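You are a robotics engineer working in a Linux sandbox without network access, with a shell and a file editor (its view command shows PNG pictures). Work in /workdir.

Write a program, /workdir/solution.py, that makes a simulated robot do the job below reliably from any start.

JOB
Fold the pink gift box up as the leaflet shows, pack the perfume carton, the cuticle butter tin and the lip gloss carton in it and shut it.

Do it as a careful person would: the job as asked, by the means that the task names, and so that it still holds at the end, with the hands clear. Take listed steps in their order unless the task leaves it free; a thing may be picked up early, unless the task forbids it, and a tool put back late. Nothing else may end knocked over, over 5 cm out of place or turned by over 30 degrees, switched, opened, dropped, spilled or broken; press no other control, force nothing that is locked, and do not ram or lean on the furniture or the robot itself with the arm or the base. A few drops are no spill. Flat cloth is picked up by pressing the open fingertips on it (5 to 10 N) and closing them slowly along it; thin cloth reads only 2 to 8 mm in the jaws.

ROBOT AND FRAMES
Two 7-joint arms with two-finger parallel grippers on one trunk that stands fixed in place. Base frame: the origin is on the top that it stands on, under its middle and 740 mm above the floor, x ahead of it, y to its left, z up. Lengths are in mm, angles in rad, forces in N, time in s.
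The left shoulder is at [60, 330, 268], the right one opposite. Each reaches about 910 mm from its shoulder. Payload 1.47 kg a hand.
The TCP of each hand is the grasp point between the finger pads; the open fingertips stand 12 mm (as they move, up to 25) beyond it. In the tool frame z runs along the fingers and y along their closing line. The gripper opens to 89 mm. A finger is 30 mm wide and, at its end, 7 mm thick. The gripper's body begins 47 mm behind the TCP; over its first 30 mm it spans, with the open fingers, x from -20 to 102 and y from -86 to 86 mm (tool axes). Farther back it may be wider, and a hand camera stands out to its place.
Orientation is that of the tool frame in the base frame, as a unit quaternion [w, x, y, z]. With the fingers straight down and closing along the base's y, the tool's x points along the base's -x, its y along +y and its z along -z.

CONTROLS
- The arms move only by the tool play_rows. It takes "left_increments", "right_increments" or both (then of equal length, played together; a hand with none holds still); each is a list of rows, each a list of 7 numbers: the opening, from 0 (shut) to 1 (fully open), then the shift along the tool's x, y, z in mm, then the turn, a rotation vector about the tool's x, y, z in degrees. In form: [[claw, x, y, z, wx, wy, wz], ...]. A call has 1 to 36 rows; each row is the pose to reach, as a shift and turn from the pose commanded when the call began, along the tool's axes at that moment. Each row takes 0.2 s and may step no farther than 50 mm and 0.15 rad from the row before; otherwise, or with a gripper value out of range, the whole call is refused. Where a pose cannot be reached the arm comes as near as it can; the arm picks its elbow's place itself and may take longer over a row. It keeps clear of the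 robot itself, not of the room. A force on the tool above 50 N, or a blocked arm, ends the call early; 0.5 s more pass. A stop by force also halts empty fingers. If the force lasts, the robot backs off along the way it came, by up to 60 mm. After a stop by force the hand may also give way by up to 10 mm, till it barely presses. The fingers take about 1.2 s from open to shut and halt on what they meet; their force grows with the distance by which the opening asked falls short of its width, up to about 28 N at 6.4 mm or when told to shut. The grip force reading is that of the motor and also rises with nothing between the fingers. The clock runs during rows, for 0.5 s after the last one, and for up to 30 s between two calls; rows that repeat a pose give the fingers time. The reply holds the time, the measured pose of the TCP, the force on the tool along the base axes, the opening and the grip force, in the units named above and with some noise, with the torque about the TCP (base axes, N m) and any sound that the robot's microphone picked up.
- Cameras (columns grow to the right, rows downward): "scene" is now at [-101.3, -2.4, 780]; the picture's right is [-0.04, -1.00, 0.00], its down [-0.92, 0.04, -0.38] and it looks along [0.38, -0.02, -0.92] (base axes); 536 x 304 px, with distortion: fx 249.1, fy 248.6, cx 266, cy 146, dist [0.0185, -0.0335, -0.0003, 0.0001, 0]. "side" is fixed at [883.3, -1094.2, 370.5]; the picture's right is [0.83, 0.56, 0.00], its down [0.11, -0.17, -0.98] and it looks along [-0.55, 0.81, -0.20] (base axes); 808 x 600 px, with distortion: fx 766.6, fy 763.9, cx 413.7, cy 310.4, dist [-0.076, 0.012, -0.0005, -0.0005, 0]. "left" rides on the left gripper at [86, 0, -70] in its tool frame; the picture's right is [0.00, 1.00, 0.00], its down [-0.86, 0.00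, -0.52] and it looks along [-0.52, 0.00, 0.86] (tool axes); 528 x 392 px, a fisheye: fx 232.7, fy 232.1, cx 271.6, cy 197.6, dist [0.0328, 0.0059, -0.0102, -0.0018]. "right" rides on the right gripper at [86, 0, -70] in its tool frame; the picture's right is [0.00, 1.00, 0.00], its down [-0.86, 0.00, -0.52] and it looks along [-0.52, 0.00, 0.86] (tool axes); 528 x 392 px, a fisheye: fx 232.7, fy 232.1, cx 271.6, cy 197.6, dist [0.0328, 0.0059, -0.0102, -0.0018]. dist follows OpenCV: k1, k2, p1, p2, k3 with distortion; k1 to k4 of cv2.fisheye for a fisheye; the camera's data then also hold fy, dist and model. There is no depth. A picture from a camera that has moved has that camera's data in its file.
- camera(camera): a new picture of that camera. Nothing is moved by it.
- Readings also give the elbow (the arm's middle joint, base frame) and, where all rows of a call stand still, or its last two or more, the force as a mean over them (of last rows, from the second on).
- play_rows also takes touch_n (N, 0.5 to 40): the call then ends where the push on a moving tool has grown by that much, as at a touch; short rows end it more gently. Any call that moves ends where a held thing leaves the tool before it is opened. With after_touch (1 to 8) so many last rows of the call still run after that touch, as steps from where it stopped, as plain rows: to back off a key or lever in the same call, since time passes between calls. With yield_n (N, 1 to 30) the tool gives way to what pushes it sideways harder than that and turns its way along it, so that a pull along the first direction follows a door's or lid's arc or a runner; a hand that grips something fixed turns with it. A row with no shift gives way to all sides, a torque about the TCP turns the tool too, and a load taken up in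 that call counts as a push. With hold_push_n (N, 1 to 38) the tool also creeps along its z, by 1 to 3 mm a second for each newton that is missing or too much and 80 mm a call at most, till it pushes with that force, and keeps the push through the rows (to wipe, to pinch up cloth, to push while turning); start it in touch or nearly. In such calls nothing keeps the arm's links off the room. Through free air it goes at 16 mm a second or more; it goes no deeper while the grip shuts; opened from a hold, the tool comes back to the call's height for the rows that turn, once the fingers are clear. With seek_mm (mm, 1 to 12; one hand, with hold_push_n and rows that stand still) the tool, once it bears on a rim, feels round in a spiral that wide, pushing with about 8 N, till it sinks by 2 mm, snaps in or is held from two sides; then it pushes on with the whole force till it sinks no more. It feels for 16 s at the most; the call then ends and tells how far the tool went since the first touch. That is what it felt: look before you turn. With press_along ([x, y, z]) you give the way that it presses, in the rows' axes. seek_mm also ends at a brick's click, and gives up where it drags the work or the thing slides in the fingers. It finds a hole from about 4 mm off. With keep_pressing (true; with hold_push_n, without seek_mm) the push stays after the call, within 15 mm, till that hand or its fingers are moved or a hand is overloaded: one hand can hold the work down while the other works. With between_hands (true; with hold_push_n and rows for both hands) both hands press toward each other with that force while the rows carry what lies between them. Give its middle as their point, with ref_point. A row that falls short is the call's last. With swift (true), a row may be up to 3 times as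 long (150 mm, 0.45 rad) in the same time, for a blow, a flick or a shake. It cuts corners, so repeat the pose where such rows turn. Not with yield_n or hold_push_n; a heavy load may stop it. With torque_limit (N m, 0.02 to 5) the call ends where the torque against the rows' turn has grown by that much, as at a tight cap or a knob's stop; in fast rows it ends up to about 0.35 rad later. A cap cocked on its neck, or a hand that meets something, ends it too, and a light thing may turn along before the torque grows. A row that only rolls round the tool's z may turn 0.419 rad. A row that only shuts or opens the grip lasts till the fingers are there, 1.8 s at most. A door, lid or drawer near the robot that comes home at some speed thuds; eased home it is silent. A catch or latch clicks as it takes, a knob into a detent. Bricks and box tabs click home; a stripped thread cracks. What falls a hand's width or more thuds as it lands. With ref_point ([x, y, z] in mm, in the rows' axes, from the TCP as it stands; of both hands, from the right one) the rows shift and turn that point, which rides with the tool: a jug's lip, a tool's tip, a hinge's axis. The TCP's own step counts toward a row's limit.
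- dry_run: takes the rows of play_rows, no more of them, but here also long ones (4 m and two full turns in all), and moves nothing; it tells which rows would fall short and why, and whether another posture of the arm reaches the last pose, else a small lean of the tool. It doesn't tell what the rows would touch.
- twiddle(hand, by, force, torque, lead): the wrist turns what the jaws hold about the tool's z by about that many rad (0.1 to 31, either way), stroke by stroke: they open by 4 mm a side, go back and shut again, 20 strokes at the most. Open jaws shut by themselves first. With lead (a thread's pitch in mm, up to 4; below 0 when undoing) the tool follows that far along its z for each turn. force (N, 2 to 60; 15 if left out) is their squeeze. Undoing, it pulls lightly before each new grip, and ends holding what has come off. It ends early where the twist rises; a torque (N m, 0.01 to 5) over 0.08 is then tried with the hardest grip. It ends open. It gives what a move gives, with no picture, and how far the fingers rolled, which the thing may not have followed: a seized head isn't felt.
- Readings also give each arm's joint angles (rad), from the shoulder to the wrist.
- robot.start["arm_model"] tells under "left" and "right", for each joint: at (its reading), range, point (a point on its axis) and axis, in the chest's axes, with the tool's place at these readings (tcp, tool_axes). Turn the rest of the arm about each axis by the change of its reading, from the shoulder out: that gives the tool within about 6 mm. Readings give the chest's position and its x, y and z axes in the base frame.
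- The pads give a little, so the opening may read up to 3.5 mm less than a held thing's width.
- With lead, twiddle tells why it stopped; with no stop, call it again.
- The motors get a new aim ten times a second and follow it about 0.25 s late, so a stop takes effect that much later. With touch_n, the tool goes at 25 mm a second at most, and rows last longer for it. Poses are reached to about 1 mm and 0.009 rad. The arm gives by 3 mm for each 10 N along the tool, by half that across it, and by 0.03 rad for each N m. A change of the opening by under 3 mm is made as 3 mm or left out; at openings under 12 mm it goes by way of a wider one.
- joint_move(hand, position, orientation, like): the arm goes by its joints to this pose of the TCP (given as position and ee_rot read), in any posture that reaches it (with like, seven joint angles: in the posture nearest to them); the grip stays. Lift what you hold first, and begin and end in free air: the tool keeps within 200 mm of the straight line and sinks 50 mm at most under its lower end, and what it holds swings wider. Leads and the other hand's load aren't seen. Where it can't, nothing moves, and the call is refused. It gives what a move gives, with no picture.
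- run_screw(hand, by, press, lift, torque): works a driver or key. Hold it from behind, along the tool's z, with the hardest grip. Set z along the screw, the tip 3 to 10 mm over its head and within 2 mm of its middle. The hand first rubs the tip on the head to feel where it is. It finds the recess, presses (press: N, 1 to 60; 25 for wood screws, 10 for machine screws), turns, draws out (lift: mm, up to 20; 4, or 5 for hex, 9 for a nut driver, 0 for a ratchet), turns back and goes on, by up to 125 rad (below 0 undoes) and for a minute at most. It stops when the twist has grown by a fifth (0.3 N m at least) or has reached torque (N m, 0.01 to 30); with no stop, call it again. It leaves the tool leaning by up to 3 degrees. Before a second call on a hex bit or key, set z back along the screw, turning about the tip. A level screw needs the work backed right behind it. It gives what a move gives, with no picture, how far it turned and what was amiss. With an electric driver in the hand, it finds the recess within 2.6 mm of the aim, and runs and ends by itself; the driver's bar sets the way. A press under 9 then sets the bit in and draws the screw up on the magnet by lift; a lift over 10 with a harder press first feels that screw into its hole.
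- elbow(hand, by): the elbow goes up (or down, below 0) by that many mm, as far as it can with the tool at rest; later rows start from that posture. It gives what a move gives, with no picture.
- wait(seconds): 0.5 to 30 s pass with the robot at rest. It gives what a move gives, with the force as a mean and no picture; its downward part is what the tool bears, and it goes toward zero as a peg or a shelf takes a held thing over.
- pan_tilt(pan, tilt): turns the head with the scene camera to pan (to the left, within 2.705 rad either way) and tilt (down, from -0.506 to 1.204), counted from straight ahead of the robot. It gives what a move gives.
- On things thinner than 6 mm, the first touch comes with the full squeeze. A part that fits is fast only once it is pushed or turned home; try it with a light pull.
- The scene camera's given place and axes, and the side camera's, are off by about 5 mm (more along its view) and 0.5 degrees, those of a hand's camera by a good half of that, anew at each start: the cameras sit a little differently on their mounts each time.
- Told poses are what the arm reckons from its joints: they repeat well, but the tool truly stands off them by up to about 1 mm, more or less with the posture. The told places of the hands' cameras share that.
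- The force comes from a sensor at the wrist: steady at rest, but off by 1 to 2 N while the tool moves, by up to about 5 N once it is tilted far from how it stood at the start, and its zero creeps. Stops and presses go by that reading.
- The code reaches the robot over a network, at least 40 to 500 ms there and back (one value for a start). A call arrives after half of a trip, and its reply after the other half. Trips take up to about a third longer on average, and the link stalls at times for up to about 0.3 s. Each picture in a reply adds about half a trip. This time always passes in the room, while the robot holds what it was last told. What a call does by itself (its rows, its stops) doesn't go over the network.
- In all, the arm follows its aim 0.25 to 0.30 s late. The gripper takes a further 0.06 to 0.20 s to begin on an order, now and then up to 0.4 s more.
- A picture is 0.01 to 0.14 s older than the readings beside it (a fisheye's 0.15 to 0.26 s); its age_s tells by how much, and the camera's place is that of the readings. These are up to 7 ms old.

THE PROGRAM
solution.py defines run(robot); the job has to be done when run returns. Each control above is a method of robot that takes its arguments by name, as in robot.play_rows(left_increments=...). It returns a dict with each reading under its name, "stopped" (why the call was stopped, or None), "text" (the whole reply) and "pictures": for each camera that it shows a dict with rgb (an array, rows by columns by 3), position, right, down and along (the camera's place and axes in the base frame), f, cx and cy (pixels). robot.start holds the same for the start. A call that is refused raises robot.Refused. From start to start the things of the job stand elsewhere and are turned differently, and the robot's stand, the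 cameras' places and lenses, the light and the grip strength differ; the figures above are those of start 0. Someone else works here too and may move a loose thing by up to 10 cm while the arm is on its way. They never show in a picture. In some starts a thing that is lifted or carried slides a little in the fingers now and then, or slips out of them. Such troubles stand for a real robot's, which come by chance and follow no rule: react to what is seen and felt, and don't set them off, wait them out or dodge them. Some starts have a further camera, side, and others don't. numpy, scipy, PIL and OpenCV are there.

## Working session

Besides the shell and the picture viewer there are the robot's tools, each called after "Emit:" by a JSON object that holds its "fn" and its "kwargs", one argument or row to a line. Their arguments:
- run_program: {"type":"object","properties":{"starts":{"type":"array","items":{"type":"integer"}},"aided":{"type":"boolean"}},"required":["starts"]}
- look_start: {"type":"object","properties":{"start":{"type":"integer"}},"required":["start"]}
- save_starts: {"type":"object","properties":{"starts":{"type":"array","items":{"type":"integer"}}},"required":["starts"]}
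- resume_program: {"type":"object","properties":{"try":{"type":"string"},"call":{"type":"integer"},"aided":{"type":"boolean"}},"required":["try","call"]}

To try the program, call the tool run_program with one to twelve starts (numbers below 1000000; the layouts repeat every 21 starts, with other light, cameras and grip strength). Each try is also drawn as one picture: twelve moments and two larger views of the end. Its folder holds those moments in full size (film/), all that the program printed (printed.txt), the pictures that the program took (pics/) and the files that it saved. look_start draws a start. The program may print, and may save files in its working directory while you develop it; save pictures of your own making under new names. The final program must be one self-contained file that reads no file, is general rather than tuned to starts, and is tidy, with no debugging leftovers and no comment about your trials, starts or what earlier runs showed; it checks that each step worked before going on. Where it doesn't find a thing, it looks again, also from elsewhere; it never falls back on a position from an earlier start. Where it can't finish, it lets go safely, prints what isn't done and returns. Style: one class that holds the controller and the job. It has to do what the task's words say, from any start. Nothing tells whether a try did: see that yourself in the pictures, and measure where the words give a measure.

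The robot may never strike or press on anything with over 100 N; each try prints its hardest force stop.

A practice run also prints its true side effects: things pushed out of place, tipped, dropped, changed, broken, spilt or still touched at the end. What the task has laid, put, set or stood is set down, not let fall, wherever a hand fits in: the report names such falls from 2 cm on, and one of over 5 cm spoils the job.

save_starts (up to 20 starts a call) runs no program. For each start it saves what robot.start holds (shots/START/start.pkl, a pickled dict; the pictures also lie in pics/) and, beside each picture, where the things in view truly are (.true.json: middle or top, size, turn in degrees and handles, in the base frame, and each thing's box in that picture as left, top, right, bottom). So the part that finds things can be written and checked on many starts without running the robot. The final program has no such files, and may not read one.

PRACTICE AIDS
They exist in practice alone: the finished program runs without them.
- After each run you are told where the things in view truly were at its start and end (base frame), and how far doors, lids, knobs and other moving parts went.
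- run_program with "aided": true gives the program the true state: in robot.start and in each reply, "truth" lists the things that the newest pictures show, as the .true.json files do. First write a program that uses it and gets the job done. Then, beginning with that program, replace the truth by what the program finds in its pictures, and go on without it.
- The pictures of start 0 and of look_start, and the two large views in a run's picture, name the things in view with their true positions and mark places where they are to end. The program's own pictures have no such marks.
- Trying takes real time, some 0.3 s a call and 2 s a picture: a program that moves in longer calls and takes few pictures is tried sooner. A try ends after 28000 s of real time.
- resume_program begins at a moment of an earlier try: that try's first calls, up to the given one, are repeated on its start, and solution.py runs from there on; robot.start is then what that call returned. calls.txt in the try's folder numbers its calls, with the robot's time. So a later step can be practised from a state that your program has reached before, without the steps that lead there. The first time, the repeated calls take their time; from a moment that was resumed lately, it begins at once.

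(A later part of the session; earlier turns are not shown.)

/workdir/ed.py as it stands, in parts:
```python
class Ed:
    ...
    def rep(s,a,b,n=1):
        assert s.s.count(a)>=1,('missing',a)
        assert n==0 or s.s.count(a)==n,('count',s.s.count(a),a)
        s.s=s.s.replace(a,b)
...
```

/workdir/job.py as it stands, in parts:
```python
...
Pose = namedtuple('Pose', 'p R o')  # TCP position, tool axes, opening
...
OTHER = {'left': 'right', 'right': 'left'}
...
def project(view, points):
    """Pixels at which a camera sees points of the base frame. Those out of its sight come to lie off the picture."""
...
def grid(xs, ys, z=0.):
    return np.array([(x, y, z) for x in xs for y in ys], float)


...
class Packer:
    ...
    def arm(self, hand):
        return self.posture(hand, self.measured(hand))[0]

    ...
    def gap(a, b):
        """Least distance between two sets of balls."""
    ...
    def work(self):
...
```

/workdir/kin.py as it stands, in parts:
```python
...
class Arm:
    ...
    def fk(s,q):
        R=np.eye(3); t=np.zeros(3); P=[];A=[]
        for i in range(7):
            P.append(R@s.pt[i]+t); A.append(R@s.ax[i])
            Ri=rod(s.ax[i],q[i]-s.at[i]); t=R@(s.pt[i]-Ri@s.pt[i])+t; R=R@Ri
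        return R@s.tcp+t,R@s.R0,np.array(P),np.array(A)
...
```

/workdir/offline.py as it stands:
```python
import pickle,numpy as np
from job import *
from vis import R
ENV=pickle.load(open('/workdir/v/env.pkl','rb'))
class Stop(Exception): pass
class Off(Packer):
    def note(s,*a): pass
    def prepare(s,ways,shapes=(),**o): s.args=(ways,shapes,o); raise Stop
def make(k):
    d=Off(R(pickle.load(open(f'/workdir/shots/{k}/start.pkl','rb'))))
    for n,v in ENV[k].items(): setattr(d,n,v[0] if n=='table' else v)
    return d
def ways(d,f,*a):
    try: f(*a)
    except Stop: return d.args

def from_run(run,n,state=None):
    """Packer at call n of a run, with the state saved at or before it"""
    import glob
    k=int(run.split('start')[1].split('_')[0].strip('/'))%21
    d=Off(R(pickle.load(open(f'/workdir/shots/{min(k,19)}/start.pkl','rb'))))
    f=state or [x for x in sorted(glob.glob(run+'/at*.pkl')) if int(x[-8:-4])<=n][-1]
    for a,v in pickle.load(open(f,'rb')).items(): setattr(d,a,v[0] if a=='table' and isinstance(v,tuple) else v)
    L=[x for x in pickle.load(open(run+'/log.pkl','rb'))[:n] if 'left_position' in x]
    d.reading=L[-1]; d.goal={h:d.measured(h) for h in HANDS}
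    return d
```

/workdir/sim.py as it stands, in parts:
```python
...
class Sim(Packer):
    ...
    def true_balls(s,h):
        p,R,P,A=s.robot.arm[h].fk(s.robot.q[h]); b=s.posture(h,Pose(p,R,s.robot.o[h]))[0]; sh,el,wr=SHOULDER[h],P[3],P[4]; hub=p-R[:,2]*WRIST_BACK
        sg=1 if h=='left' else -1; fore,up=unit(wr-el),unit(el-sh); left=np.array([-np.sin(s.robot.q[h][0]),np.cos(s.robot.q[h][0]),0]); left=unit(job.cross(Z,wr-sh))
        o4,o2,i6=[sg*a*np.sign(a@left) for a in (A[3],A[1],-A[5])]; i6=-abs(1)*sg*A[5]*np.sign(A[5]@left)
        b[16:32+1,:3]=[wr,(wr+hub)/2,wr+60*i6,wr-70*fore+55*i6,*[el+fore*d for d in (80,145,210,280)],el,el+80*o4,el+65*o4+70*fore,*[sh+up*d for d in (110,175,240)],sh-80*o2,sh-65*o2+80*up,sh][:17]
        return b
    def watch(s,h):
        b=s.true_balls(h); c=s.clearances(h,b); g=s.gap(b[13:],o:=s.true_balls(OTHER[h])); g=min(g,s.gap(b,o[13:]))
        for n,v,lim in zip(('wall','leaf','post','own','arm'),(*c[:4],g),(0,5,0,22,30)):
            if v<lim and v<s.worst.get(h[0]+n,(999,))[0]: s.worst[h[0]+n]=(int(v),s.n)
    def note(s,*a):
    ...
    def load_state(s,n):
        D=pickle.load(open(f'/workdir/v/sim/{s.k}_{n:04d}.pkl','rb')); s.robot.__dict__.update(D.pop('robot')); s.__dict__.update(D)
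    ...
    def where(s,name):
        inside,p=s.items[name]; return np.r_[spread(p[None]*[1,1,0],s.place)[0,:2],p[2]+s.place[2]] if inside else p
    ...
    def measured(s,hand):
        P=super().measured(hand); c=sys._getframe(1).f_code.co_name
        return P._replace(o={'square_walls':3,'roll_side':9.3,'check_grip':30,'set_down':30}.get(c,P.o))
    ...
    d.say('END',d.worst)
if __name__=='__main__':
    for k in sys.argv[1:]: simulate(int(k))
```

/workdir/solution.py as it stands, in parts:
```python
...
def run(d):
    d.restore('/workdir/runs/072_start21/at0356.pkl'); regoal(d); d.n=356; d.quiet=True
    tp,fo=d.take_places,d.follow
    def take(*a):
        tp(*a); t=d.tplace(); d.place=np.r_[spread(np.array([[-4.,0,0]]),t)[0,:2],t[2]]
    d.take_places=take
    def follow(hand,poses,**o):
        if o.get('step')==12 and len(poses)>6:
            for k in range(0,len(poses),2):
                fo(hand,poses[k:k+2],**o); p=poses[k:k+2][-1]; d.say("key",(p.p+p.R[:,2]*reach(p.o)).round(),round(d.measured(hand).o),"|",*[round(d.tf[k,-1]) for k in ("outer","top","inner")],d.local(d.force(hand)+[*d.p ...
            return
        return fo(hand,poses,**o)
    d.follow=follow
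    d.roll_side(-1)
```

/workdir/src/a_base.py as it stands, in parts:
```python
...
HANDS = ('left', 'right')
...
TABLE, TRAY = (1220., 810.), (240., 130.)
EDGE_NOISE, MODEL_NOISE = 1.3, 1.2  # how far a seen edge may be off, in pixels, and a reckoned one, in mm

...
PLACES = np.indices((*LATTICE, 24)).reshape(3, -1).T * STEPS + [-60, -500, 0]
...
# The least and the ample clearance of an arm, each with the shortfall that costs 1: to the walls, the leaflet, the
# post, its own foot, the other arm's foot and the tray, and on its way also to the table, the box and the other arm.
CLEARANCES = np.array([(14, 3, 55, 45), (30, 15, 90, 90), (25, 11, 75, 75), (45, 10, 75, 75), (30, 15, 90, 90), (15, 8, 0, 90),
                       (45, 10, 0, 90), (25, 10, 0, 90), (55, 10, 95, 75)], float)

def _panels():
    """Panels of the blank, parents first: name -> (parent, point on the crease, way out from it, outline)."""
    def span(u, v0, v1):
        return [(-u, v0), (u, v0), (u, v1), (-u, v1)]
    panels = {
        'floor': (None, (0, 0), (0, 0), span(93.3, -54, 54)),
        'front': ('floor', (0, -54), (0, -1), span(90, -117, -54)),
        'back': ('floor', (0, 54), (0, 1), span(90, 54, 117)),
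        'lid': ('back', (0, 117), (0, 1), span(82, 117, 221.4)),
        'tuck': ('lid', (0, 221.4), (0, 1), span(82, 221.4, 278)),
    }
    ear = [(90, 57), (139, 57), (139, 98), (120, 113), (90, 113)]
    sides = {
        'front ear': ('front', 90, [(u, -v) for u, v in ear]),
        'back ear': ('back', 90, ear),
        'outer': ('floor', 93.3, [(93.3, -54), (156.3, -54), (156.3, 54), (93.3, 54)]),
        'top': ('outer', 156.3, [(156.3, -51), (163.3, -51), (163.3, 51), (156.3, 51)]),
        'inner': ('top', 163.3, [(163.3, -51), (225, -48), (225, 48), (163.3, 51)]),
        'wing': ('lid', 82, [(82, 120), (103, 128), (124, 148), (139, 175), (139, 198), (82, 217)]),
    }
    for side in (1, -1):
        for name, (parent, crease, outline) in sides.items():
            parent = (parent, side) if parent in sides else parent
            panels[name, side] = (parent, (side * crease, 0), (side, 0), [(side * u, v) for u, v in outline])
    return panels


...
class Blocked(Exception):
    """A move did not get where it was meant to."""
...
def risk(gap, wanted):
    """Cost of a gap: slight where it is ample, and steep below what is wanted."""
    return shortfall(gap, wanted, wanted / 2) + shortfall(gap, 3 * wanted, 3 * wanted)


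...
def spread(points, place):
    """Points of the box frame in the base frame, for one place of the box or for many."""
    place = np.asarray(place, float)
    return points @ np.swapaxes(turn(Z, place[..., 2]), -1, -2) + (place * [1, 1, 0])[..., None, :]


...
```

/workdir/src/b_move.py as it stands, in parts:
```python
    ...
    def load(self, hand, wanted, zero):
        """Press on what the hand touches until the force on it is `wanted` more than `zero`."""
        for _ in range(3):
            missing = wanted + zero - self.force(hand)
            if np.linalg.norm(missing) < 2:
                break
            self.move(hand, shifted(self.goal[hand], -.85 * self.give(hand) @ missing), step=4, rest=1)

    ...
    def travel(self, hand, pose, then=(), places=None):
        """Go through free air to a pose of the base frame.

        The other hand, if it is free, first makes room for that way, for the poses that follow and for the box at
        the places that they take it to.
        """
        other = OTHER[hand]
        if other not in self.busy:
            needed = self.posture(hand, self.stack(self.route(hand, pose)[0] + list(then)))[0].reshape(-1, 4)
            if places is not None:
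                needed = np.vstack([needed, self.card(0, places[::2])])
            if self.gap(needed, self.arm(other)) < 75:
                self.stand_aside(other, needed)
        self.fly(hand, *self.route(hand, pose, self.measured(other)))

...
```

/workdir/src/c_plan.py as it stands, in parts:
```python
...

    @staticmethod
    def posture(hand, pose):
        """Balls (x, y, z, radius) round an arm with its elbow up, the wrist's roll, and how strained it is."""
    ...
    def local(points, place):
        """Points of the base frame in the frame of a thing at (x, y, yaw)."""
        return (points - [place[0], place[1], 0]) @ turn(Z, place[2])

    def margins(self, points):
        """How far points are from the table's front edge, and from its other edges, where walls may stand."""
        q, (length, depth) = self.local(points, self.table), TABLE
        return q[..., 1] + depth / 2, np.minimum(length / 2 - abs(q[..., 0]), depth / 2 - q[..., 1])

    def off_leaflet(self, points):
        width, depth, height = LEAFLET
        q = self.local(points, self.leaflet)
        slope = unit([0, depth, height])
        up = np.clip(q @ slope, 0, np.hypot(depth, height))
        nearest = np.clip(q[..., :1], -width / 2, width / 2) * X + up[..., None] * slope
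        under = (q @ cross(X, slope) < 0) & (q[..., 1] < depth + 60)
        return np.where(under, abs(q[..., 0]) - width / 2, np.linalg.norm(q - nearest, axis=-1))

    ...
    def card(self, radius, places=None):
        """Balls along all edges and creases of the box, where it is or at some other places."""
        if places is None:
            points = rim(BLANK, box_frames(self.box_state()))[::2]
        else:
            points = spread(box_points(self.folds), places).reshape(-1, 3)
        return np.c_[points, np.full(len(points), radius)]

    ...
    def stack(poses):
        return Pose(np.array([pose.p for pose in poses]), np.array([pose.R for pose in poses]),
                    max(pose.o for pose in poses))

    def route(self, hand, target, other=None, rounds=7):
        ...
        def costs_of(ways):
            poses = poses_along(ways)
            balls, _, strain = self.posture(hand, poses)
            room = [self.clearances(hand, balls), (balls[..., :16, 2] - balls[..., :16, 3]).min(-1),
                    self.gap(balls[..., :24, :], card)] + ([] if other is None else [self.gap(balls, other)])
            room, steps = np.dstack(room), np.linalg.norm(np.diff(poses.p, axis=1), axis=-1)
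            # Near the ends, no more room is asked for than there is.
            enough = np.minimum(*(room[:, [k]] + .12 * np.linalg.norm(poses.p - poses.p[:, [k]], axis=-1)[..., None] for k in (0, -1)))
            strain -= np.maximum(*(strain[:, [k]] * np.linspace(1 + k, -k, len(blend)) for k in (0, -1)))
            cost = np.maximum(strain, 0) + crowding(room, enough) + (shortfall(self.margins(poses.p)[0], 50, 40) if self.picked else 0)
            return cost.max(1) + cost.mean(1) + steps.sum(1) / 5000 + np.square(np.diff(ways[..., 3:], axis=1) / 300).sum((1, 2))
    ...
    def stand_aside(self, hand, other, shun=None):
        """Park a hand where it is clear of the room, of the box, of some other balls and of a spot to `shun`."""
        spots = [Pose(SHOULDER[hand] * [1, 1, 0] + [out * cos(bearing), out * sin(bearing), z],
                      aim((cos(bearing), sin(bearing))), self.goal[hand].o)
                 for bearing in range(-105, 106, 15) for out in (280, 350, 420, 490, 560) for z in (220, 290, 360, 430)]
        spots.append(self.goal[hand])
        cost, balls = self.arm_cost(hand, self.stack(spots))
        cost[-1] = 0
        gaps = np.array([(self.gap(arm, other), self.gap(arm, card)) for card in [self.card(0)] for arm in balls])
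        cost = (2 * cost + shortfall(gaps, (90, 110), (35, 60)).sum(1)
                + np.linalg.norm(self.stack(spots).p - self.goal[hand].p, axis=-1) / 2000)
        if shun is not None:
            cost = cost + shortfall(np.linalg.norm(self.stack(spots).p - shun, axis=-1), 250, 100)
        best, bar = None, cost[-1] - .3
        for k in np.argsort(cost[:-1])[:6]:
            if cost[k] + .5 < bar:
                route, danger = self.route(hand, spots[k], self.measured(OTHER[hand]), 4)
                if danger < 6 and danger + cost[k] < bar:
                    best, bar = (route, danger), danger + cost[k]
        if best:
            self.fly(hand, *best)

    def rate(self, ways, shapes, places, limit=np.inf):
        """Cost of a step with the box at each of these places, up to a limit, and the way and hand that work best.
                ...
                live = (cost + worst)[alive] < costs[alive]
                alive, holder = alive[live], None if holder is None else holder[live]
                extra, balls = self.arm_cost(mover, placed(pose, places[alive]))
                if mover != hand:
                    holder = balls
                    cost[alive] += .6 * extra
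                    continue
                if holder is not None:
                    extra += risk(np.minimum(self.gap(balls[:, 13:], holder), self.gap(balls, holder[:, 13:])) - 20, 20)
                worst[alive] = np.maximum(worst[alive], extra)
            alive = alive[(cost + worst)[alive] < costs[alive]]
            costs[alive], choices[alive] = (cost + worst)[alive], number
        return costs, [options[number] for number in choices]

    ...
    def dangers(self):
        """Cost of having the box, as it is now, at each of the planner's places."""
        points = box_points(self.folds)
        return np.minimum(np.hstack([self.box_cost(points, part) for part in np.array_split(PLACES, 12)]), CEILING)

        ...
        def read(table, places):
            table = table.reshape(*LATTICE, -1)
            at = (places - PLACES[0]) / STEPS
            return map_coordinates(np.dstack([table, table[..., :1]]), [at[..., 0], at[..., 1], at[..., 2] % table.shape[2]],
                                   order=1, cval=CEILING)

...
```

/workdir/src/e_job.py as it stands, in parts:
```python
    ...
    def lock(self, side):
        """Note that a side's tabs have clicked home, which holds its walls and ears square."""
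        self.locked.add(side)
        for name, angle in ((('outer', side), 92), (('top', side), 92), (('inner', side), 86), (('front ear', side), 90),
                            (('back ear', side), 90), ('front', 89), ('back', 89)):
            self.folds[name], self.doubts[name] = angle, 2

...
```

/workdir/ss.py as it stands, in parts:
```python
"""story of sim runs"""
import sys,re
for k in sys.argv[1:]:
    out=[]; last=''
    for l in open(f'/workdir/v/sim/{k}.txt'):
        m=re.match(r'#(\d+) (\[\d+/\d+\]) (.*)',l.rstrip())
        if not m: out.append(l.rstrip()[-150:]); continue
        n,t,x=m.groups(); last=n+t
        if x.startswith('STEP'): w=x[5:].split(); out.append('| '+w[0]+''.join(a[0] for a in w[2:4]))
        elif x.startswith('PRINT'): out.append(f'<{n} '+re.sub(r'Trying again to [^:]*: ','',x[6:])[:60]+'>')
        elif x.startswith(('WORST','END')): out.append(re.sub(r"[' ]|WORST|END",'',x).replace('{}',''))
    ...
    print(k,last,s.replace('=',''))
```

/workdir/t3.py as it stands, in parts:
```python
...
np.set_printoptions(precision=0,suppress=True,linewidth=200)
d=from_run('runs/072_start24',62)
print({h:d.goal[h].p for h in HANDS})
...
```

View /workdir/v/sv.png

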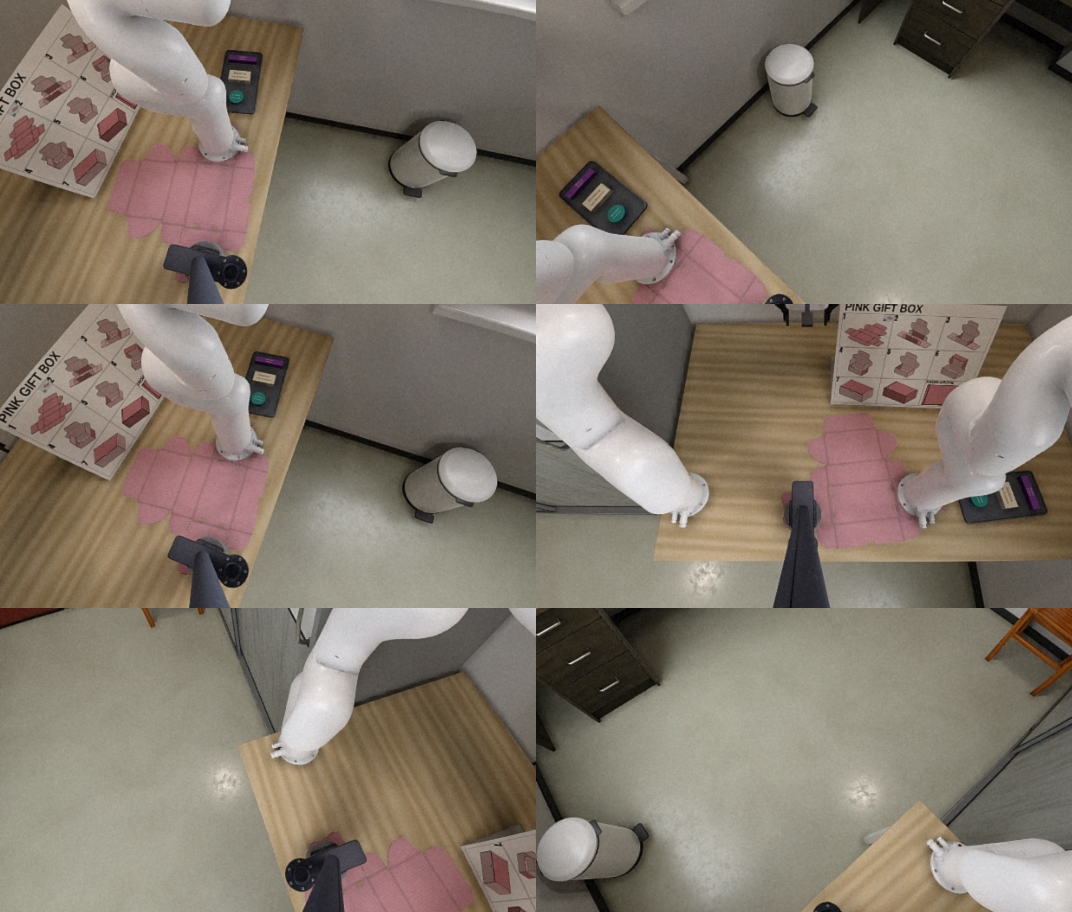

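```bash
cd /workdir; python - <<'EOF'
from why import *
import glob
ims=[]
for run,k in (('072_start28',7),('072_start24',3),('072_start33',12),('072_start21',0),('072_start27',6),('072_start29',8)):
    d=make(k); V=pickle.load(open(f'runs/{run}/surveyviews.pkl','rb'))
    c=spread(np.array([[-620,-200,150.]]),d.table)
    V=[v for v in V if v['name']=='scene']; v=min(V,key=lambda v:np.linalg.norm(project(v,c)[0]-[268,152]) if project(v,c)[0][0]>0 else 1e9)
    im=cv2.resize(v['rgb'],None,fx=1.2,fy=1.2).copy()
    for y,col in ((-300,(255,0,0)),(-200,(0,255,0)),(-100,(0,0,255))):
        P=spread(np.array([[-620,y,z] for z in np.arange(-740,700,40.)]),d.table)
        for p in project(v,P):
            if p[0]>0: cv2.circle(im,(int(p[0]*1.2),int(p[1]*1.2)),1,col,-1)
    cv2.putText(im,str(k),(10,20),0,.7,(255,255,0)); ims.append(im)
cv2.imwrite('v/sv.png',np.vstack([np.hstack(ims[:2]),np.hstack(ims[2:4]),np.hstack(ims[4:6])])[...,::-1])
EOF
```

```text
(no output)
```

View /workdir/v/sv.png

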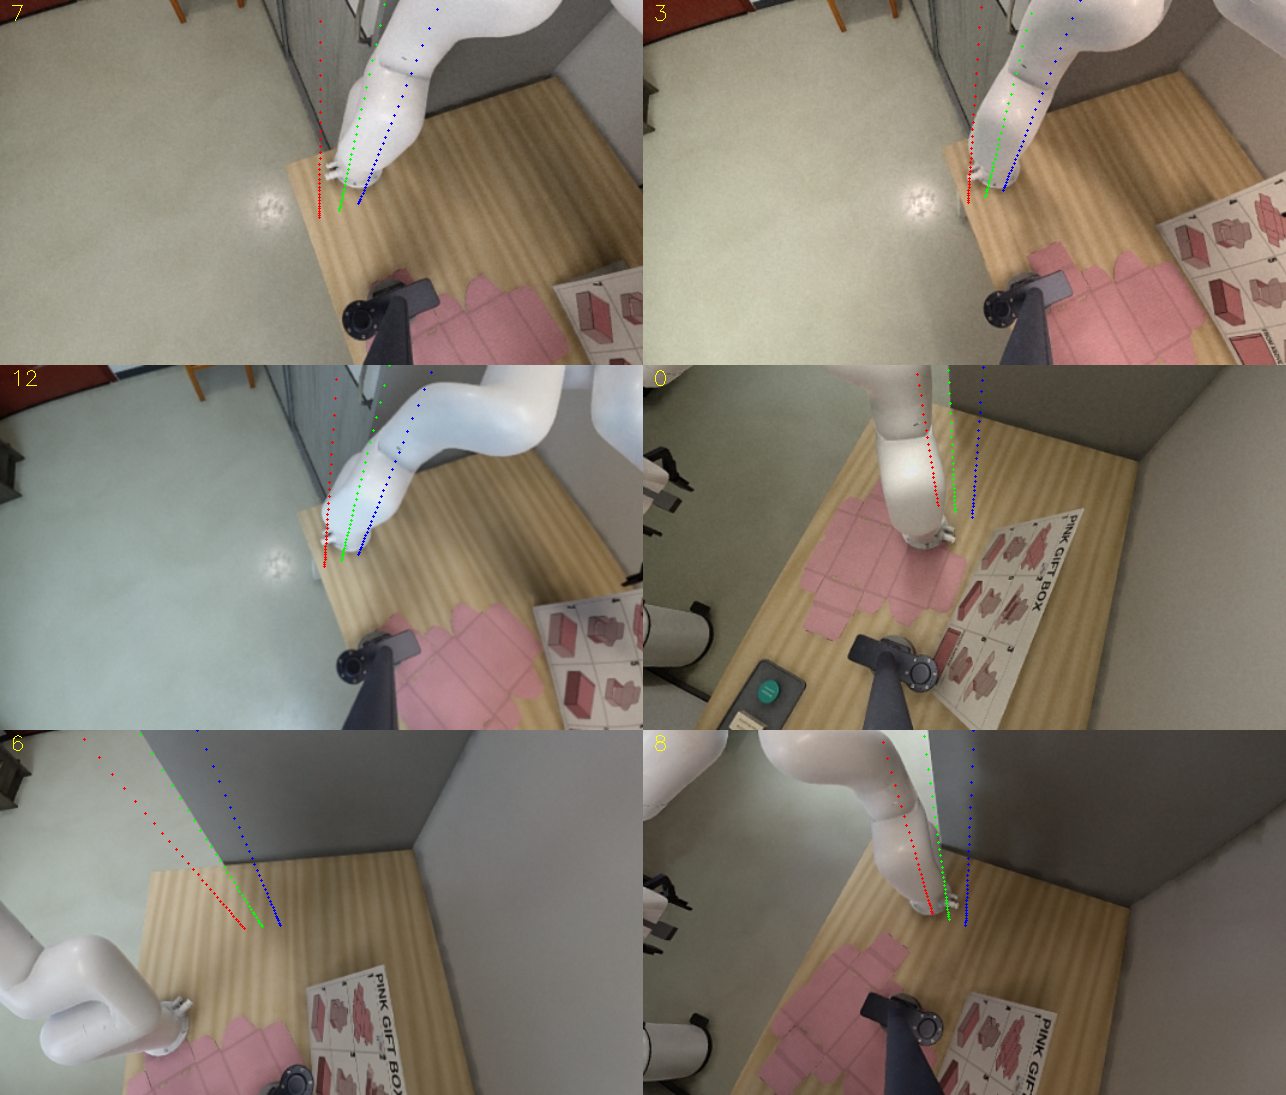

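```bash
cd /workdir; python ss.py 10 8 4 6 9 16 | cut -c1-900; pkill -f sim.py; grep -n "margins" src/*.py why.py | cut -c1-170
```

```text
10 682[1678/131] | foldfw tdtd0.6l | bendtf c5.9r | foldbw c0.0r | turnfe c1.9l | turnbe c2.4r {rown:(9,209)} | turnfe c0.2r | turnbe 0.2r | bendsf c0.6r | rollsw c0.1r | tiplb c0.4r | bendsf c1.1l {rarm:(17,402)} | rollsw c3.1l {larm:(27,440),rarm:(27,441)} | packpc 0.7l | packcb c0.1l | packlg 0.1l | foldtf 0.3r | foldwo c0.2r | foldwo c0.1r | bringld c0.3r | presslh 0.0r
src/c_plan.py:66:    def margins(self, points):
src/c_plan.py:88:        return np.stack([(self.margins(centres)[1] - radii).min(-1) - self.caution,
src/c_plan.py:103:        cost = (shortfall(np.minimum(*self.margins(spread(feet, places))).min(-1), 22, 8)
src/c_plan.py:104:                + shortfall(self.margins(world)[1].min(-1), 15, 10)
src/c_plan.py:156:            cost = np.maximum(strain, 0) + crowding(room, enough) + (shortfall(self.margins(poses.p)[0], 50, 40) if self.picked else 0)
src/c_plan.py:215:                cost += shortfall(np.minimum(*self.margins(spread(np.array(low), places))).min(-1), 15, 8)
src/c_plan.py:246:        for part in np.array_split(np.flatnonzero(np.minimum(*self.margins(PLACES * [1, 1, 0])) > 45), 12):
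src/c_plan.py:303:            holds.append(np.minimum(cost + shortfall(np.minimum(*self.margins(floor)), 65, 15), CEILING))
src/e_job.py:56:            cost += shortfall(np.minimum(*self.margins(poses.p)).min(), 60, 15)
why.py:4:    return dict(p=pose.p.round(),strain=round(float(strain),1),roll=int(roll),wall=int((d.margins(c)[1]-r).min()),leaf=int((d.off_leaflet(c)-r).min()),post=int(d
why.py:8:    print('cost %.1f'%c,hand,way.get('tag'),'box %.1f'%d.box_cost(pts,place[None])[0],'feet',np.minimum(*d.margins(spread(grid((-75,75),(-40,40)),place))).min().
why.py:13:        P=placed(W[k],place); t,b=arm_terms(d,hand,P); print(' ',k,fmt(t),'gap',hb is not None and (int(min(d.gap(b[13:],hb),d.gap(b,hb[13:]))),int(d.gap(b[:13]Traceback (most recent call last):
  File "/workdir/ss.py", line 5, in <module>
    for l in open(f'/workdir/v/sim/{k}.txt'):
             ~~~~^^^^^^^^^^^^^^^^^^^^^^^^^^^
FileNotFoundError: [Errno 2] No such file or directory: '/workdir/v/sim/8.txt'
```

```bash
cd /workdir; python - <<'EOF'
from ed import Ed
import re
s=open('src/c_plan.py').read()
a=s.index("    def margins(self"); b=s.index("    def off_leaflet(")
s=s[:a]+'''    def off_edges(self, points):
        return (np.array(TABLE) / 2 - abs(self.local(points, self.table)[..., :2])).min(-1)

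    def off_walls(self, points):
        """How far points are from the walls behind the table and at its right end, and from the cabinet at its left end."""
        q, (length, depth) = self.local(points, self.table), TABLE
        beside, before = q[..., 0] + length / 2, depth / 2 - CABINET - q[..., 1]
        cabinet = np.where((beside > 0) & (before > 0), np.hypot(beside, before), np.maximum(beside, before))
        return np.minimum(cabinet, np.minimum(length / 2 - q[..., 0], depth / 2 - q[..., 1]))

'''+s[b:]
open('src/c_plan.py','w').write(s)
for f in ('src/c_plan.py','src/e_job.py','why.py'):
    s=open(f).read()
    s=s.replace("np.minimum(*self.margins(spread(np.array(low), places)))","self.off_edges(spread(np.array(low), places))").replace("np.minimum(*self.margins(spread(feet, places)))","self.off_edges(spread(feet, places))")
    s=s.replace("np.minimum(*d.margins(spread(grid((-75,75),(-40,40)),place)))","d.off_edges(spread(grid((-75,75),(-40,40)),place))")
    s=re.sub(r"np\.minimum\(\*(self|d)\.margins\(([^()]*)\)\)",r"\1.off_edges(\2)",s)
    s=re.sub(r"(self|d)\.margins\(([^()]*)\)\[1\]",r"\1.off_walls(\2)",s)
    s=re.sub(r"(self|d)\.margins\(([^()]*)\)\[0\]",r"\1.off_edges(\2)",s)
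    open(f,'w').write(s)
with Ed('src/a_base.py') as rep:
    rep("EDGE_NOISE, MODEL","CABINET = 620.  # how far the cabinet stands out from the back wall\nEDGE_NOISE, MODEL")
with Ed('sim.py') as rep:
    rep("=(int(v),s.n)","=(int(v),s.n,*[round(float(s.robot.q[x][2]),1) for x in HANDS])")
EOF
grep -n margins src/*.py why.py; python build.py
cat > mins.py <<'EOF'
import sys
from why import *
def ops(d):
    yield 'F',{'front':84},d.fold_front,()
    yield 'T',{'tuck':24},d.lift_tuck,()
    yield 'B',{'back':80},d.fold_back,()
    for s,(w,e) in itertools.product((1,-1),((-1,'front ear'),(1,'back ear'))): yield e[0]+'+-'[s<0],{(e,s):82},d.fold_ear,(s,w)
    for s in (-1,1):
        yield 'L',{('inner',s):26},d.lift_side,(s,)
        yield 'R',{},d.roll_side,(s,)
        d.lock(s)
        if s<0: yield 'tip',{'lid':-13},d.tip_lid_back,()
    yield 'CT',{'tuck':88},d.crease_tuck,()
    for s in (1,-1): yield 'W',{('wing',s):89},d.fold_wing,(s,)
    yield 'S',{'lid':76},d.shut_lid,()
if __name__=='__main__':
  for k in sys.argv[1:]:
    d=make(int(k)); out=[]
    for name,res,f,a in ops(d):
        W,S,_=ways(d,f,*a); free=d.dangers()<6; c,ch=d.rate(W,S,PLACES[free],12); j=c.argmin()
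        out.append(f'{name}:{c[j]:.1f}{ch[j][1][0]}{PLACES[free][j].astype(int).tolist()}n{(c<3).sum()}'.replace(' ','')); d.folds.update(res)
    print(k,*out,flush=True)
EOF
export OMP_NUM_THREADS=1; python mins.py 7 3 & python mins.py 18 10; wait
```

```text
18 F:11.5l[120,-160,150]n0 T:1.1r[80,-180,225]n10 B:12.0l[-60,-260,270]n0 f+:3.9l[220,-300,120]n0 b+:1.0l[280,-480,90]n3 f-:3.2l[40,-180,180]n0 b-:3.1r[140,-200,135]n0 L:3.4r[260,-260,90]n0 R:2.7r[220,-200,105]n6 tip:2.0r[200,-140,180]n8 L:2.0l[260,-360,90]n14 R:10.6l[220,-320,105]n0 CT:0.7r[240,-260,255]n139 W:3.5r[180,-200,150]n0 W:0.7r[200,-240,135]n46 S:0.8r[280,-500,75]n23
7 F:9.8r[200,-20,0]n0 T:0.9l[160,120,255]n57 B:5.0r[140,-80,195]n0 f+:0.3r[260,0,30]n135 b+:0.4l[260,140,345]n68 f-:0.5r[300,-40,210]n148 b-:0.3l[440,80,30]n61 L:0.4r[280,-40,225]n159 R:2.5r[220,-160,90]n1 tip:0.6r[360,0,0]n101 L:0.3r[280,0,15]n157 R:5.7l[220,-340,90]n0 CT:0.3r[280,-60,225]n566 W:1.5l[220,-400,60]n6 W:0.9r[240,-340,75]n40 S:0.9r[220,-100,195]n40
10 F:0.6l[200,-140,150]n9 T:0.4l[80,-180,345]n34 B:0.0r[240,-120,195]n16 f+:0.4r[240,-100,345]n64 b+:0.1r[260,-80,0]n51 f-:0.2r[240,-80,150]n117 b-:0.0r[240,-120,195]n115 L:0.6r[200,-120,195]n23 R:0.0r[200,-20,105]n67 tip:0.1r[220,-100,240]n191 L:1.1l[160,180,15]n6 R:3.0l[160,-20,75]n0 CT:0.0l[200,-20,315]n544 W:0.2r[240,-80,345]n44 W:0.1r[220,-40,150]n149 S:0.2r[280,-80,135]n140
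3 F:3.0l[180,-40,135]n1 T:0.1r[160,100,195]n141 B:2.2r[140,-60,210]n2 f+:0.3l[260,-180,90]n90 b+:1.0l[200,180,0]n27 f-:0.7r[280,-60,90]n130 b-:0.5l[380,200,30]n43 L:0.7l[340,120,195]n123 R:0.5r[240,-160,90]n37 tip:0.1r[260,-160,180]n256 L:0.4r[240,60,30]n163 R:2.7l[240,-320,90]n2 CT:0.0r[240,-180,255]n1472 W:1.7l[280,-320,75]n22 W:0.3r[220,-240,135]n98 S:0.4r[280,-200,75]n100
```

```bash
cd /workdir; export OMP_NUM_THREADS=1; (/usr/bin/env time -v python sim.py 12 2>&1 | grep Maximum & python sim.py 3; wait); python ss.py 12 3
```

```text
12 724[1798/242] | foldfw ddddttdtdd0.8r {rarm:(24,55),larm:(28,84)} | bendtf c0.1r | foldbw c1.2r | turnfe c0.1r {rarm:(11,205),larm:(20,206)} | turnbe c0.2r | turnfe c0.1l | turnbe c0.6l | bendsf 0.1l | rollsw c2.6r {rleaf:(1,380)} | tiplb c0.1r | bendsf c0.0l | rollsw c0.8l | packpc 0.5r | packcb 0.1r | packlg 1.3r | foldtf c0.2r {rarm:(22,606)} | foldwo c0.5l {rarm:(2,619),larm:(1,620)} | foldwo c1.2r {rarm:(8,650),larm:(10,651)} | bringld c0.4l {rarm:(22,679)} | presslh 0.0r <724 The box is folded, packed and shut.> 
3 730[1805/246] | foldfw tttttdddttd3.1l {lwall:(-9,129,-0.1,0.2),rarm:(11,134,0.0,0.0)} | bendtf c0.2r | foldbw c3.6r {rarm:(-34,195,-0.2,-0.3),larm:(-27,197,-0.3,-0.3)} | turnfe c0.4l | turnbe c1.0l {rarm:(-21,252,0.0,0.0)} | turnfe c~r6.7@272 0.8r ~l20.6@302 {rarm:(-83,279,0.2,-0.2),larm:(-66,282,0.1,-0.2)} | turnbe c0.6l {rarm:(-23,305,-0.2,-0.0)} | bendsf c1.0r | rollsw c0.5r | tiplb c0.3r | bendsf c0.4r | rollsw c2.7l {larm:(20,531,-0.3,-0.1),rarm:(22,499,-0.2,-0.2)} | packpc 0.5r | packcb 0.4r | packlg 1.1r | foldtf c0.2r | foldwo c1.7l | foldwo 0.6r | bringld c0.4r {rpost:(-29,692,-0.0,0.6),rarm:(17,709,-0.0,1.3)} | presslh 0.0l ~r5.4@725 <730 The box is folded, packed and shut.> {rarm:(-64,726,0.2,0.6)}
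```

```bash
cd /workdir; cat > trace.py <<'EOF'
"""python trace.py k n: rerun the step saved at call n of sim k, tracing each call"""
import sys
from sim import *
import sim
class T(Sim):
    def __init__(s,k):
        keep=open(f'/workdir/v/sim/{k}.txt').read(); super().__init__(k); s.out.close(); open(f'/workdir/v/sim/{k}.txt','w').write(keep); s.out=sys.stdout; s.low={}; s.steps=0
    def watch(s,h):
        super().watch(h); b,o=s.true_balls(h),s.true_balls(OTHER[h]); m,mo=[s.posture(x,Pose(*s.robot.arm[x].fk(s.robot.q[x])[:2],s.robot.o[x]))[0] for x in (h,OTHER[h])]
        D=np.linalg.norm(b[:,None,:3]-o[:,:3],axis=-1)-b[:,None,3]-o[:,3]; D[:13,:13]=999
        if D.min()<s.low.get('g',999): s.low=dict(g=int(D.min()),balls=tuple(map(int,np.unravel_index(D.argmin(),D.shape))),model=int(s.gap(m,mo)),at=s.robot.arm[h].fk(s.robot.q[h])[0].round(),q=s.robot.q[h].round(1).tolist(),qo=s.robot.q[OTHER[h]].round(1).tolist())
    def call(s,c,**a):
        s.low={}; r=super().call(c,**a); f=sys._getframe(1); names=[]
        while f and len(names)<3:
            if f.f_code.co_name not in('move','play','follow'): names.append(f.f_code.co_name)
            f=f.f_back
        h=a.get('hand') or ('left' if 'left_increments' in a else 'right')
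        print(s.n,h[0],'<'.join(names),s.measured(h).p.round(),s.low if s.low.get('g',99)<35 else '')
        return r
    def save(s): pass
    def note(s,*a):
        if a[0]=='step':
            s.steps+=1
            if s.steps>s.count: raise Stop
        super().note(*a)
if __name__=='__main__':
    d=T(int(sys.argv[1])); d.load_state(int(sys.argv[2])); d.count=int(sys.argv[3]) if sys.argv[3:] else 1; d.survey=lambda:None
    try: d.work()
    except Stop: pass
EOF
ls v/sim/3_* | tr '\n' ' ' | sed 's/v.sim.//g'; export OMP_NUM_THREADS=1; python trace.py 3 $(ls v/sim/3_02[5-7]* | head -1 | sed 's/.*_0//; s/.pkl//') | cut -c1-250
```

```text
3_0018.pkl 3_0135.pkl 3_0165.pkl 3_0207.pkl 3_0239.pkl 3_0272.pkl 3_0304.pkl 3_0338.pkl 3_0375.pkl 3_0430.pkl 3_0456.pkl 3_0489.pkl 3_0543.pkl 3_0562.pkl 3_0578.pkl 3_0601.pkl 3_0628.pkl 3_0656.pkl 3_0674.pkl 3_0719.pkl #272 [721/0] STEP turn a front ear in
#272 [721/0] 133.8 right [ 200.  180. -360.] None
#272 [721/15] carry 1.2 [ 400.  200. -360.]
#272 [721/17] route right 6.7
273 r fly<travel<carry [ 68. -60. 193.] {'g': -4, 'balls': (15, 18), 'model': -4, 'at': array([ 68., -60., 193.]), 'q': [1.6, -0.7, -0.0, 2.7, -0.1, 1.1, -2.5], 'qo': [1.0, -0.2, 0.2, 2.3, -0.1, 1.4, -0.3]}
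274 r fly<travel<carry [155. 126. 109.] {'g': -41, 'balls': (23, 18), 'model': -41, 'at': array([144., 111., 117.]), 'q': [1.5, 0.1, -0.1, 2.3, 0.0, 0.8, -1.9], 'qo': [1.0, -0.2, 0.2, 2.3, -0.1, 1.4, -0.3]}
276 r take_wall<carry<prepare [155. 126. 101.] {'g': -32, 'balls': (22, 18), 'model': -32, 'at': array([155., 126., 101.]), 'q': [1.5, 0.2, -0.1, 2.2, 0.0, 0.7, -1.8], 'qo': [1.0, -0.2, 0.2, 2.3, -0.1, 1.4, -0.3]}
277 r ease<take_wall<carry [155. 126.  59.] {'g': -31, 'balls': (22, 18), 'model': -31, 'at': array([155., 126.,  90.]), 'q': [1.5, 0.2, -0.1, 2.2, 0.0, 0.7, -1.8], 'qo': [1.0, -0.2, 0.2, 2.3, -0.1, 1.4, -0.3]}
278 r grip<take_wall<carry [155. 126.  59.] {'g': -23, 'balls': (22, 18), 'model': -23, 'at': array([155., 126.,  59.]), 'q': [1.5, 0.3, -0.1, 2.3, 0.1, 0.6, -1.8], 'qo': [1.0, -0.2, 0.2, 2.3, -0.1, 1.4, -0.3]}
279 r carry<prepare<fold_ear [355. 146.  59.] {'g': -83, 'balls': (22, 14), 'model': -87, 'at': array([285., 129.,  59.]), 'q': [1.3, 0.4, -0.2, 2.1, 0.1, 0.7, -2.1], 'qo': [1.0, -0.2, 0.2, 2.3, -0.1, 1.4, -0.3]}
280 r grip<carry<prepare [355. 146.  59.] {'g': -75, 'balls': (21, 15), 'model': -64, 'at': array([355., 146.,  59.]), 'q': [1.2, 0.5, -0.2, 1.9, 0.1, 0.8, -2.2], 'qo': [1.0, -0.2, 0.2, 2.3, -0.1, 1.4, -0.3]}
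281 r withdraw<carry<prepare [355. 146. 109.] {'g': -82, 'balls': (21, 15), 'model': -67, 'at': array([355., 146.,  84.]), 'q': [1.2, 0.5, -0.2, 1.8, 0.1, 0.8, -2.2], 'qo': [1.0, -0.2, 0.2, 2.3, -0.1, 1.4, -0.3]}
282 l fly<stand_aside<travel [545.  50. 360.] {'g': -66, 'balls': (17, 22), 'model': -69, 'at': array([199.,  48., 204.]), 'q': [1.0, -0.1, 0.1, 2.2, 0.1, 1.5, -0.5], 'qo': [1.2, 0.4, -0.2, 1.8, 0.1, 0.9, -2.2]}
283 r fly<travel<best_view [267. 143. 202.] 
#284 [753/20] 0.8 right [ 400.  200. -360.] None
285 l fly<travel<take_places [479. 146. 129.] 
287 l take_wall<take_places<fold_ear [470. 146.  98.] 
288 l ease<take_wall<take_places [457. 146.  58.] 
289 l grip<take_wall<take_places [457. 146.  58.] 
290 r fly<travel<take_places [239. 113.  84.] 
291 r ease<fold_ear<ensure [284. 113.  54.] 
292 r fold_ear<ensure<bend [313. 176.  47.] 
293 r wait<fold_ear<ensure [313. 176.  47.] 
294 r fold_ear<ensure<bend [274. 163.  48.] 
295 r withdraw<fold_ear<ensure [251. 163. 113.] 
296 l withdraw<let_up<fold_ear [479. 146. 129.] 
297 l fly<stand_aside<travel [484.  85. 430.] 
298 r fly<travel<best_view [323. 172. 250.] 
301 r fly<stand_aside<travel [357. -33. 220.] 
302 r square_up<fly<stand_aside [357. -33. 220.] 
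#302 [798/26] route left 20.6
303 r fly<travel<best_view [439. 141. 250.] {'g': -26, 'balls': (15, 10), 'model': -26, 'at': array([418., 112., 249.]), 'q': [0.9, 0.3, -0.0, 1.6, 0.0, 1.3, -0.3], 'qo': [0.7, 0.1, -0.2, 1.3, 0.0, 1.7, -0.0]}
```

```bash
cd /workdir; python - <<'EOF'
from ed import Ed
s=open('src/c_plan.py').read()
a=s.index("    def off_walls(self"); b=s.index("    def off_leaflet(")
s=s[:a]+'''    def off_walls(self, points):
        """How far points are from the table's back and ends, where walls stand."""
        q, (length, depth) = self.local(points, self.table), TABLE
        return np.minimum(length / 2 - abs(q[..., 0]), depth / 2 - q[..., 1])

'''+s[b:]
open('src/c_plan.py','w').write(s)
with Ed('src/a_base.py') as rep:
    rep("CABINET = 620.  # how far the cabinet stands out from the back wall\n","")
    rep("also to the table, the box and the other arm.","also to the table, the box, the other hand and its arm.")
    rep("(25, 10, 0, 90), (55, 10, 95, 75)]","(25, 10, 0, 90), (30, 10, 70, 75), (55, 10, 95, 75)]")
with Ed('src/c_plan.py') as rep:
    rep('''    @staticmethod
    def local(''','''    def arm_gap(self, a, b):
        """Least distance between two arms, but for that between the two grippers."""
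        return np.minimum(self.gap(a[..., 13:, :], b), self.gap(a, b[..., 13:, :]))

    @staticmethod
    def local(''')
    rep("""                    self.gap(balls[..., :24, :], card)] + ([] if other is None else [self.gap(balls, other)])
""","""                    self.gap(balls[..., :24, :], card)]
            room += [] if other is None else [self.gap(balls[..., :13, :], other[:13]), self.arm_gap(balls, other)]
""")
    rep("risk(np.minimum(self.gap(balls[:, 13:], holder), self.gap(balls, holder[:, 13:])) - 20, 20)","risk(self.arm_gap(balls, holder) - 22, 20)")
    rep("""        for k in np.argsort(cost[:-1])[:6]:
            if cost[k] + .5 < bar:
                route, danger = self.route(hand, spots[k], self.measured(OTHER[hand]), 4)
""","""        for k in sorted(np.argsort(cost[:-1])[:14:2], key=lambda k: cost[k] + self.route(hand, spots[k], None, 0)[1] / 2)[:4]:
            if cost[k] + .7 < bar:
                route, danger = self.route(hand, spots[k], self.measured(OTHER[hand]), 5)
""")
with Ed('src/b_move.py') as rep:
    rep("""            needed = self.posture(hand, self.stack(self.route(hand, pose)[0] + list(then)))[0].reshape(-1, 4)
            if places is not None:
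                needed = np.vstack([needed, self.card(0, places[::2])])
            if self.gap(needed, self.arm(other)) < 75:
                self.stand_aside(other, needed)
""","""            arms = self.posture(hand, self.stack([pose, *then, *self.route(hand, pose, None, 3)[0]]))[0]
            needed = np.vstack([*arms, *([] if places is None else [self.card(0, places[::2])])])
            if self.gap(needed, self.arm(other)) < 75:
                self.stand_aside(other, needed)
            if self.gap(arms[:1 + len(then)], self.arm(other)).min() < 25:
                raise Blocked(f'the {other} arm cannot make room')
""")
EOF
python build.py; export OMP_NUM_THREADS=1; (python sim.py 12 8 & python sim.py 3 9; wait); python ss.py 12 3 8 9
```

```text
12 675[1673/270] | foldfw ddddttdtdd0.8r {rarm:(28,82,0.0,0.1),larm:(28,84,0.0,0.1)} | bendtf c0.1r | foldbw c1.2r | turnfe c0.1r {rarm:(11,205,-0.1,0.1),larm:(13,206,-0.1,0.1)} | turnbe c0.2r | turnfe c0.1l | turnbe c0.6l | bendsf 0.1l | rollsw c2.6r {rleaf:(1,378,0.3,-0.0)} | tiplb c0.2r | bendsf c0.0l | rollsw c0.9l | packpc 0.5r | packcb 0.1r | packlg 1.3r | foldtf c0.2r | foldwo c0.5l | foldwo c1.2r {rarm:(8,646,0.0,0.2),larm:(9,647,0.0,0.2)} | bringld 8.4l <669 the left arm cannot make room> | bringld 11.4l <671 the left arm cannot make room> | bringld 14.4l <672 the left arm cannot make room> | bringld 17.4l <673 the left arm cannot make room> | bringld 20.4l <674 the left arm cannot make room> <675 Stopped: could not bring the lid down. Not done: shut the bo> 
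3 732[1812/213] | foldfw tttttdddttd3.1l {lwall:(-5,127,0.1,-0.3)} | bendtf c0.2r | foldbw c3.6r | turnfe c0.4l | turnbe c1.1l | turnfe c0.9r {larm:(7,303,-0.1,0.1)} | turnbe c0.7l ~l2.6@318 | bendsf c0.9r | rollsw c0.5r | tiplb c0.3r | bendsf c0.4r | rollsw c2.7l {larm:(20,533,-0.3,-0.1),rarm:(22,501,-0.2,-0.2)} | packpc 0.5r | packcb 0.4r | packlg 1.1r | foldtf c0.2r | foldwo c1.7l | foldwo 0.7r | bringld c0.4r {rown:(17,694,-0.0,0.7)} | presslh 0.0l <732 The box is folded, packed and shut.> 
8 666[1636/172] | foldfw tt1.1r | bendtf c0.1l | foldbw c0.1l | turnfe c0.3l | turnbe 0.2l | turnfe c0.0r | turnbe c0.3r | bendsf c0.9r | rollsw c0.4r | tiplb c0.1l | bendsf c3.9l | rollsw c0.0l | packpc 0.2l | packcb 0.5l | packlg 0.1l | foldtf c0.0l | foldwo c0.3l | foldwo c0.3r | bringld c1.0r | presslh 0.0l <666 The box is folded, packed and shut.> 
9 626[1554/166] | foldfw tdt0.1l | bendtf c0.1l {larm:(28,81,0.1,-0.2)} | foldbw c0.0r | turnfe c0.0r | turnbe 0.0r | turnfe c0.0r | turnbe c0.0r | bendsf c0.0r | rollsw 0.4r | tiplb 0.3r {rarm:(27,357,0.1,0.1)} | bendsf c0.1l | rollsw 0.2l | packpc 0.1r | packcb 0.1r | packlg 0.1l | foldtf 0.2r | foldwo c0.0l | foldwo c0.0r | bringld c0.1r | presslh 0.0r <626 The box is folded, packed and shut.> 
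```

```bash
cd /workdir; ls v/sim/12_* | tr '\n' ' ' | sed 's/v.sim.//g'; export OMP_NUM_THREADS=1; python trace.py 12 $(ls v/sim/12_06[23]* | tail -1 | sed 's/.*_0//; s/.pkl//') 2 | cut -c1-250 | grep -v "ease<\|grip<\|wait<"
```

```text
12_0019.pkl 12_0129.pkl 12_0159.pkl 12_0197.pkl 12_0232.pkl 12_0269.pkl 12_0300.pkl 12_0331.pkl 12_0353.pkl 12_0407.pkl 12_0432.pkl 12_0467.pkl 12_0520.pkl 12_0541.pkl 12_0559.pkl 12_0578.pkl 12_0607.pkl 12_0637.pkl 12_0668.pkl 12_0671.pkl 12_0672.pkl 12_0673.pkl 12_0674.pkl 638 r fly<travel<best_view [223. -20. 130.] 
#640 [1581/1] STEP fold a wing of the lid
#640 [1581/1] 377.2 right [260. 100. -30.] None
#640 [1581/13] carry 1.8 [520.  80.  45.]
641 l fly<stand_aside<travel [484.  85. 430.] 
642 r fly<travel<carry [272.  31. 109.] 
644 r take_wall<carry<prepare [272.  31. 101.] 
647 r carry<prepare<fold_wing [590.  74.  59.] 
649 r withdraw<carry<prepare [590.  74. 109.] {'g': 8, 'balls': (18, 0), 'model': 7, 'at': array([590.,  74., 109.]), 'q': [0.6, 0.8, 0.1, 1.2, -0.1, 1.1, -0.1], 'qo': [0.5, 0.1, 0.0, 1.3, -0.0, 1.7, 0.0]}
650 l fly<stand_aside<travel [ 60. -90. 360.] {'g': 8, 'balls': (0, 18), 'model': 6, 'at': array([489.,  98., 426.]), 'q': [0.5, 0.2, 0.0, 1.3, -0.0, 1.8, -0.1], 'qo': [0.6, 0.8, 0.1, 1.2, -0.1, 1.1, -0.1]}
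651 l square_up<fly<stand_aside [ 60. -90. 360.] 
652 r fly<travel<best_view [502.  -0. 250.] 
#653 [1615/16] 1.2 right [520.  80.  45.] None
#653 [1615/16] carry 1.2 [520.  80.  45.]
654 r fly<stand_aside<travel [ 340. -330.  290.] 
655 l fly<travel<take_places [600.  83. 133.] 
656 l square_up<fly<travel [600.  83. 133.] 
658 l take_wall<take_places<fold_wing [598.  81. 100.] 
661 r fly<travel<take_places [331.  59. 163.] 
662 r fly<travel<take_places [331.  59. 163.] 
664 r fold_wing<ensure<bend [456.  52. 118.] 
666 r fold_wing<ensure<bend [390.  17. 120.] 
667 r withdraw<fold_wing<ensure [356.  -9. 176.] 
668 l withdraw<let_up<fold_wing [600.  83. 133.] 
669 r fly<travel<best_view [303.   8. 179.] 
#671 [1668/18] WORST {'rarm': (8, 649, 0.0, 0.1), 'larm': (8, 650, 0.0, 0.1)}
#671 [1668/18] STEP bring the lid down
#671 [1668/18] 8.4 left [520.  80.  45.] (-1, -10)
#671 [1668/23] carry 0.9 [420.  40. 180.]
672 l fly<stand_aside<travel [601. 185. 360.] 
Trying again to bring the lid down: the left arm cannot make room
673 r withdraw<let_up<let_go [272.   8. 247.] 
```

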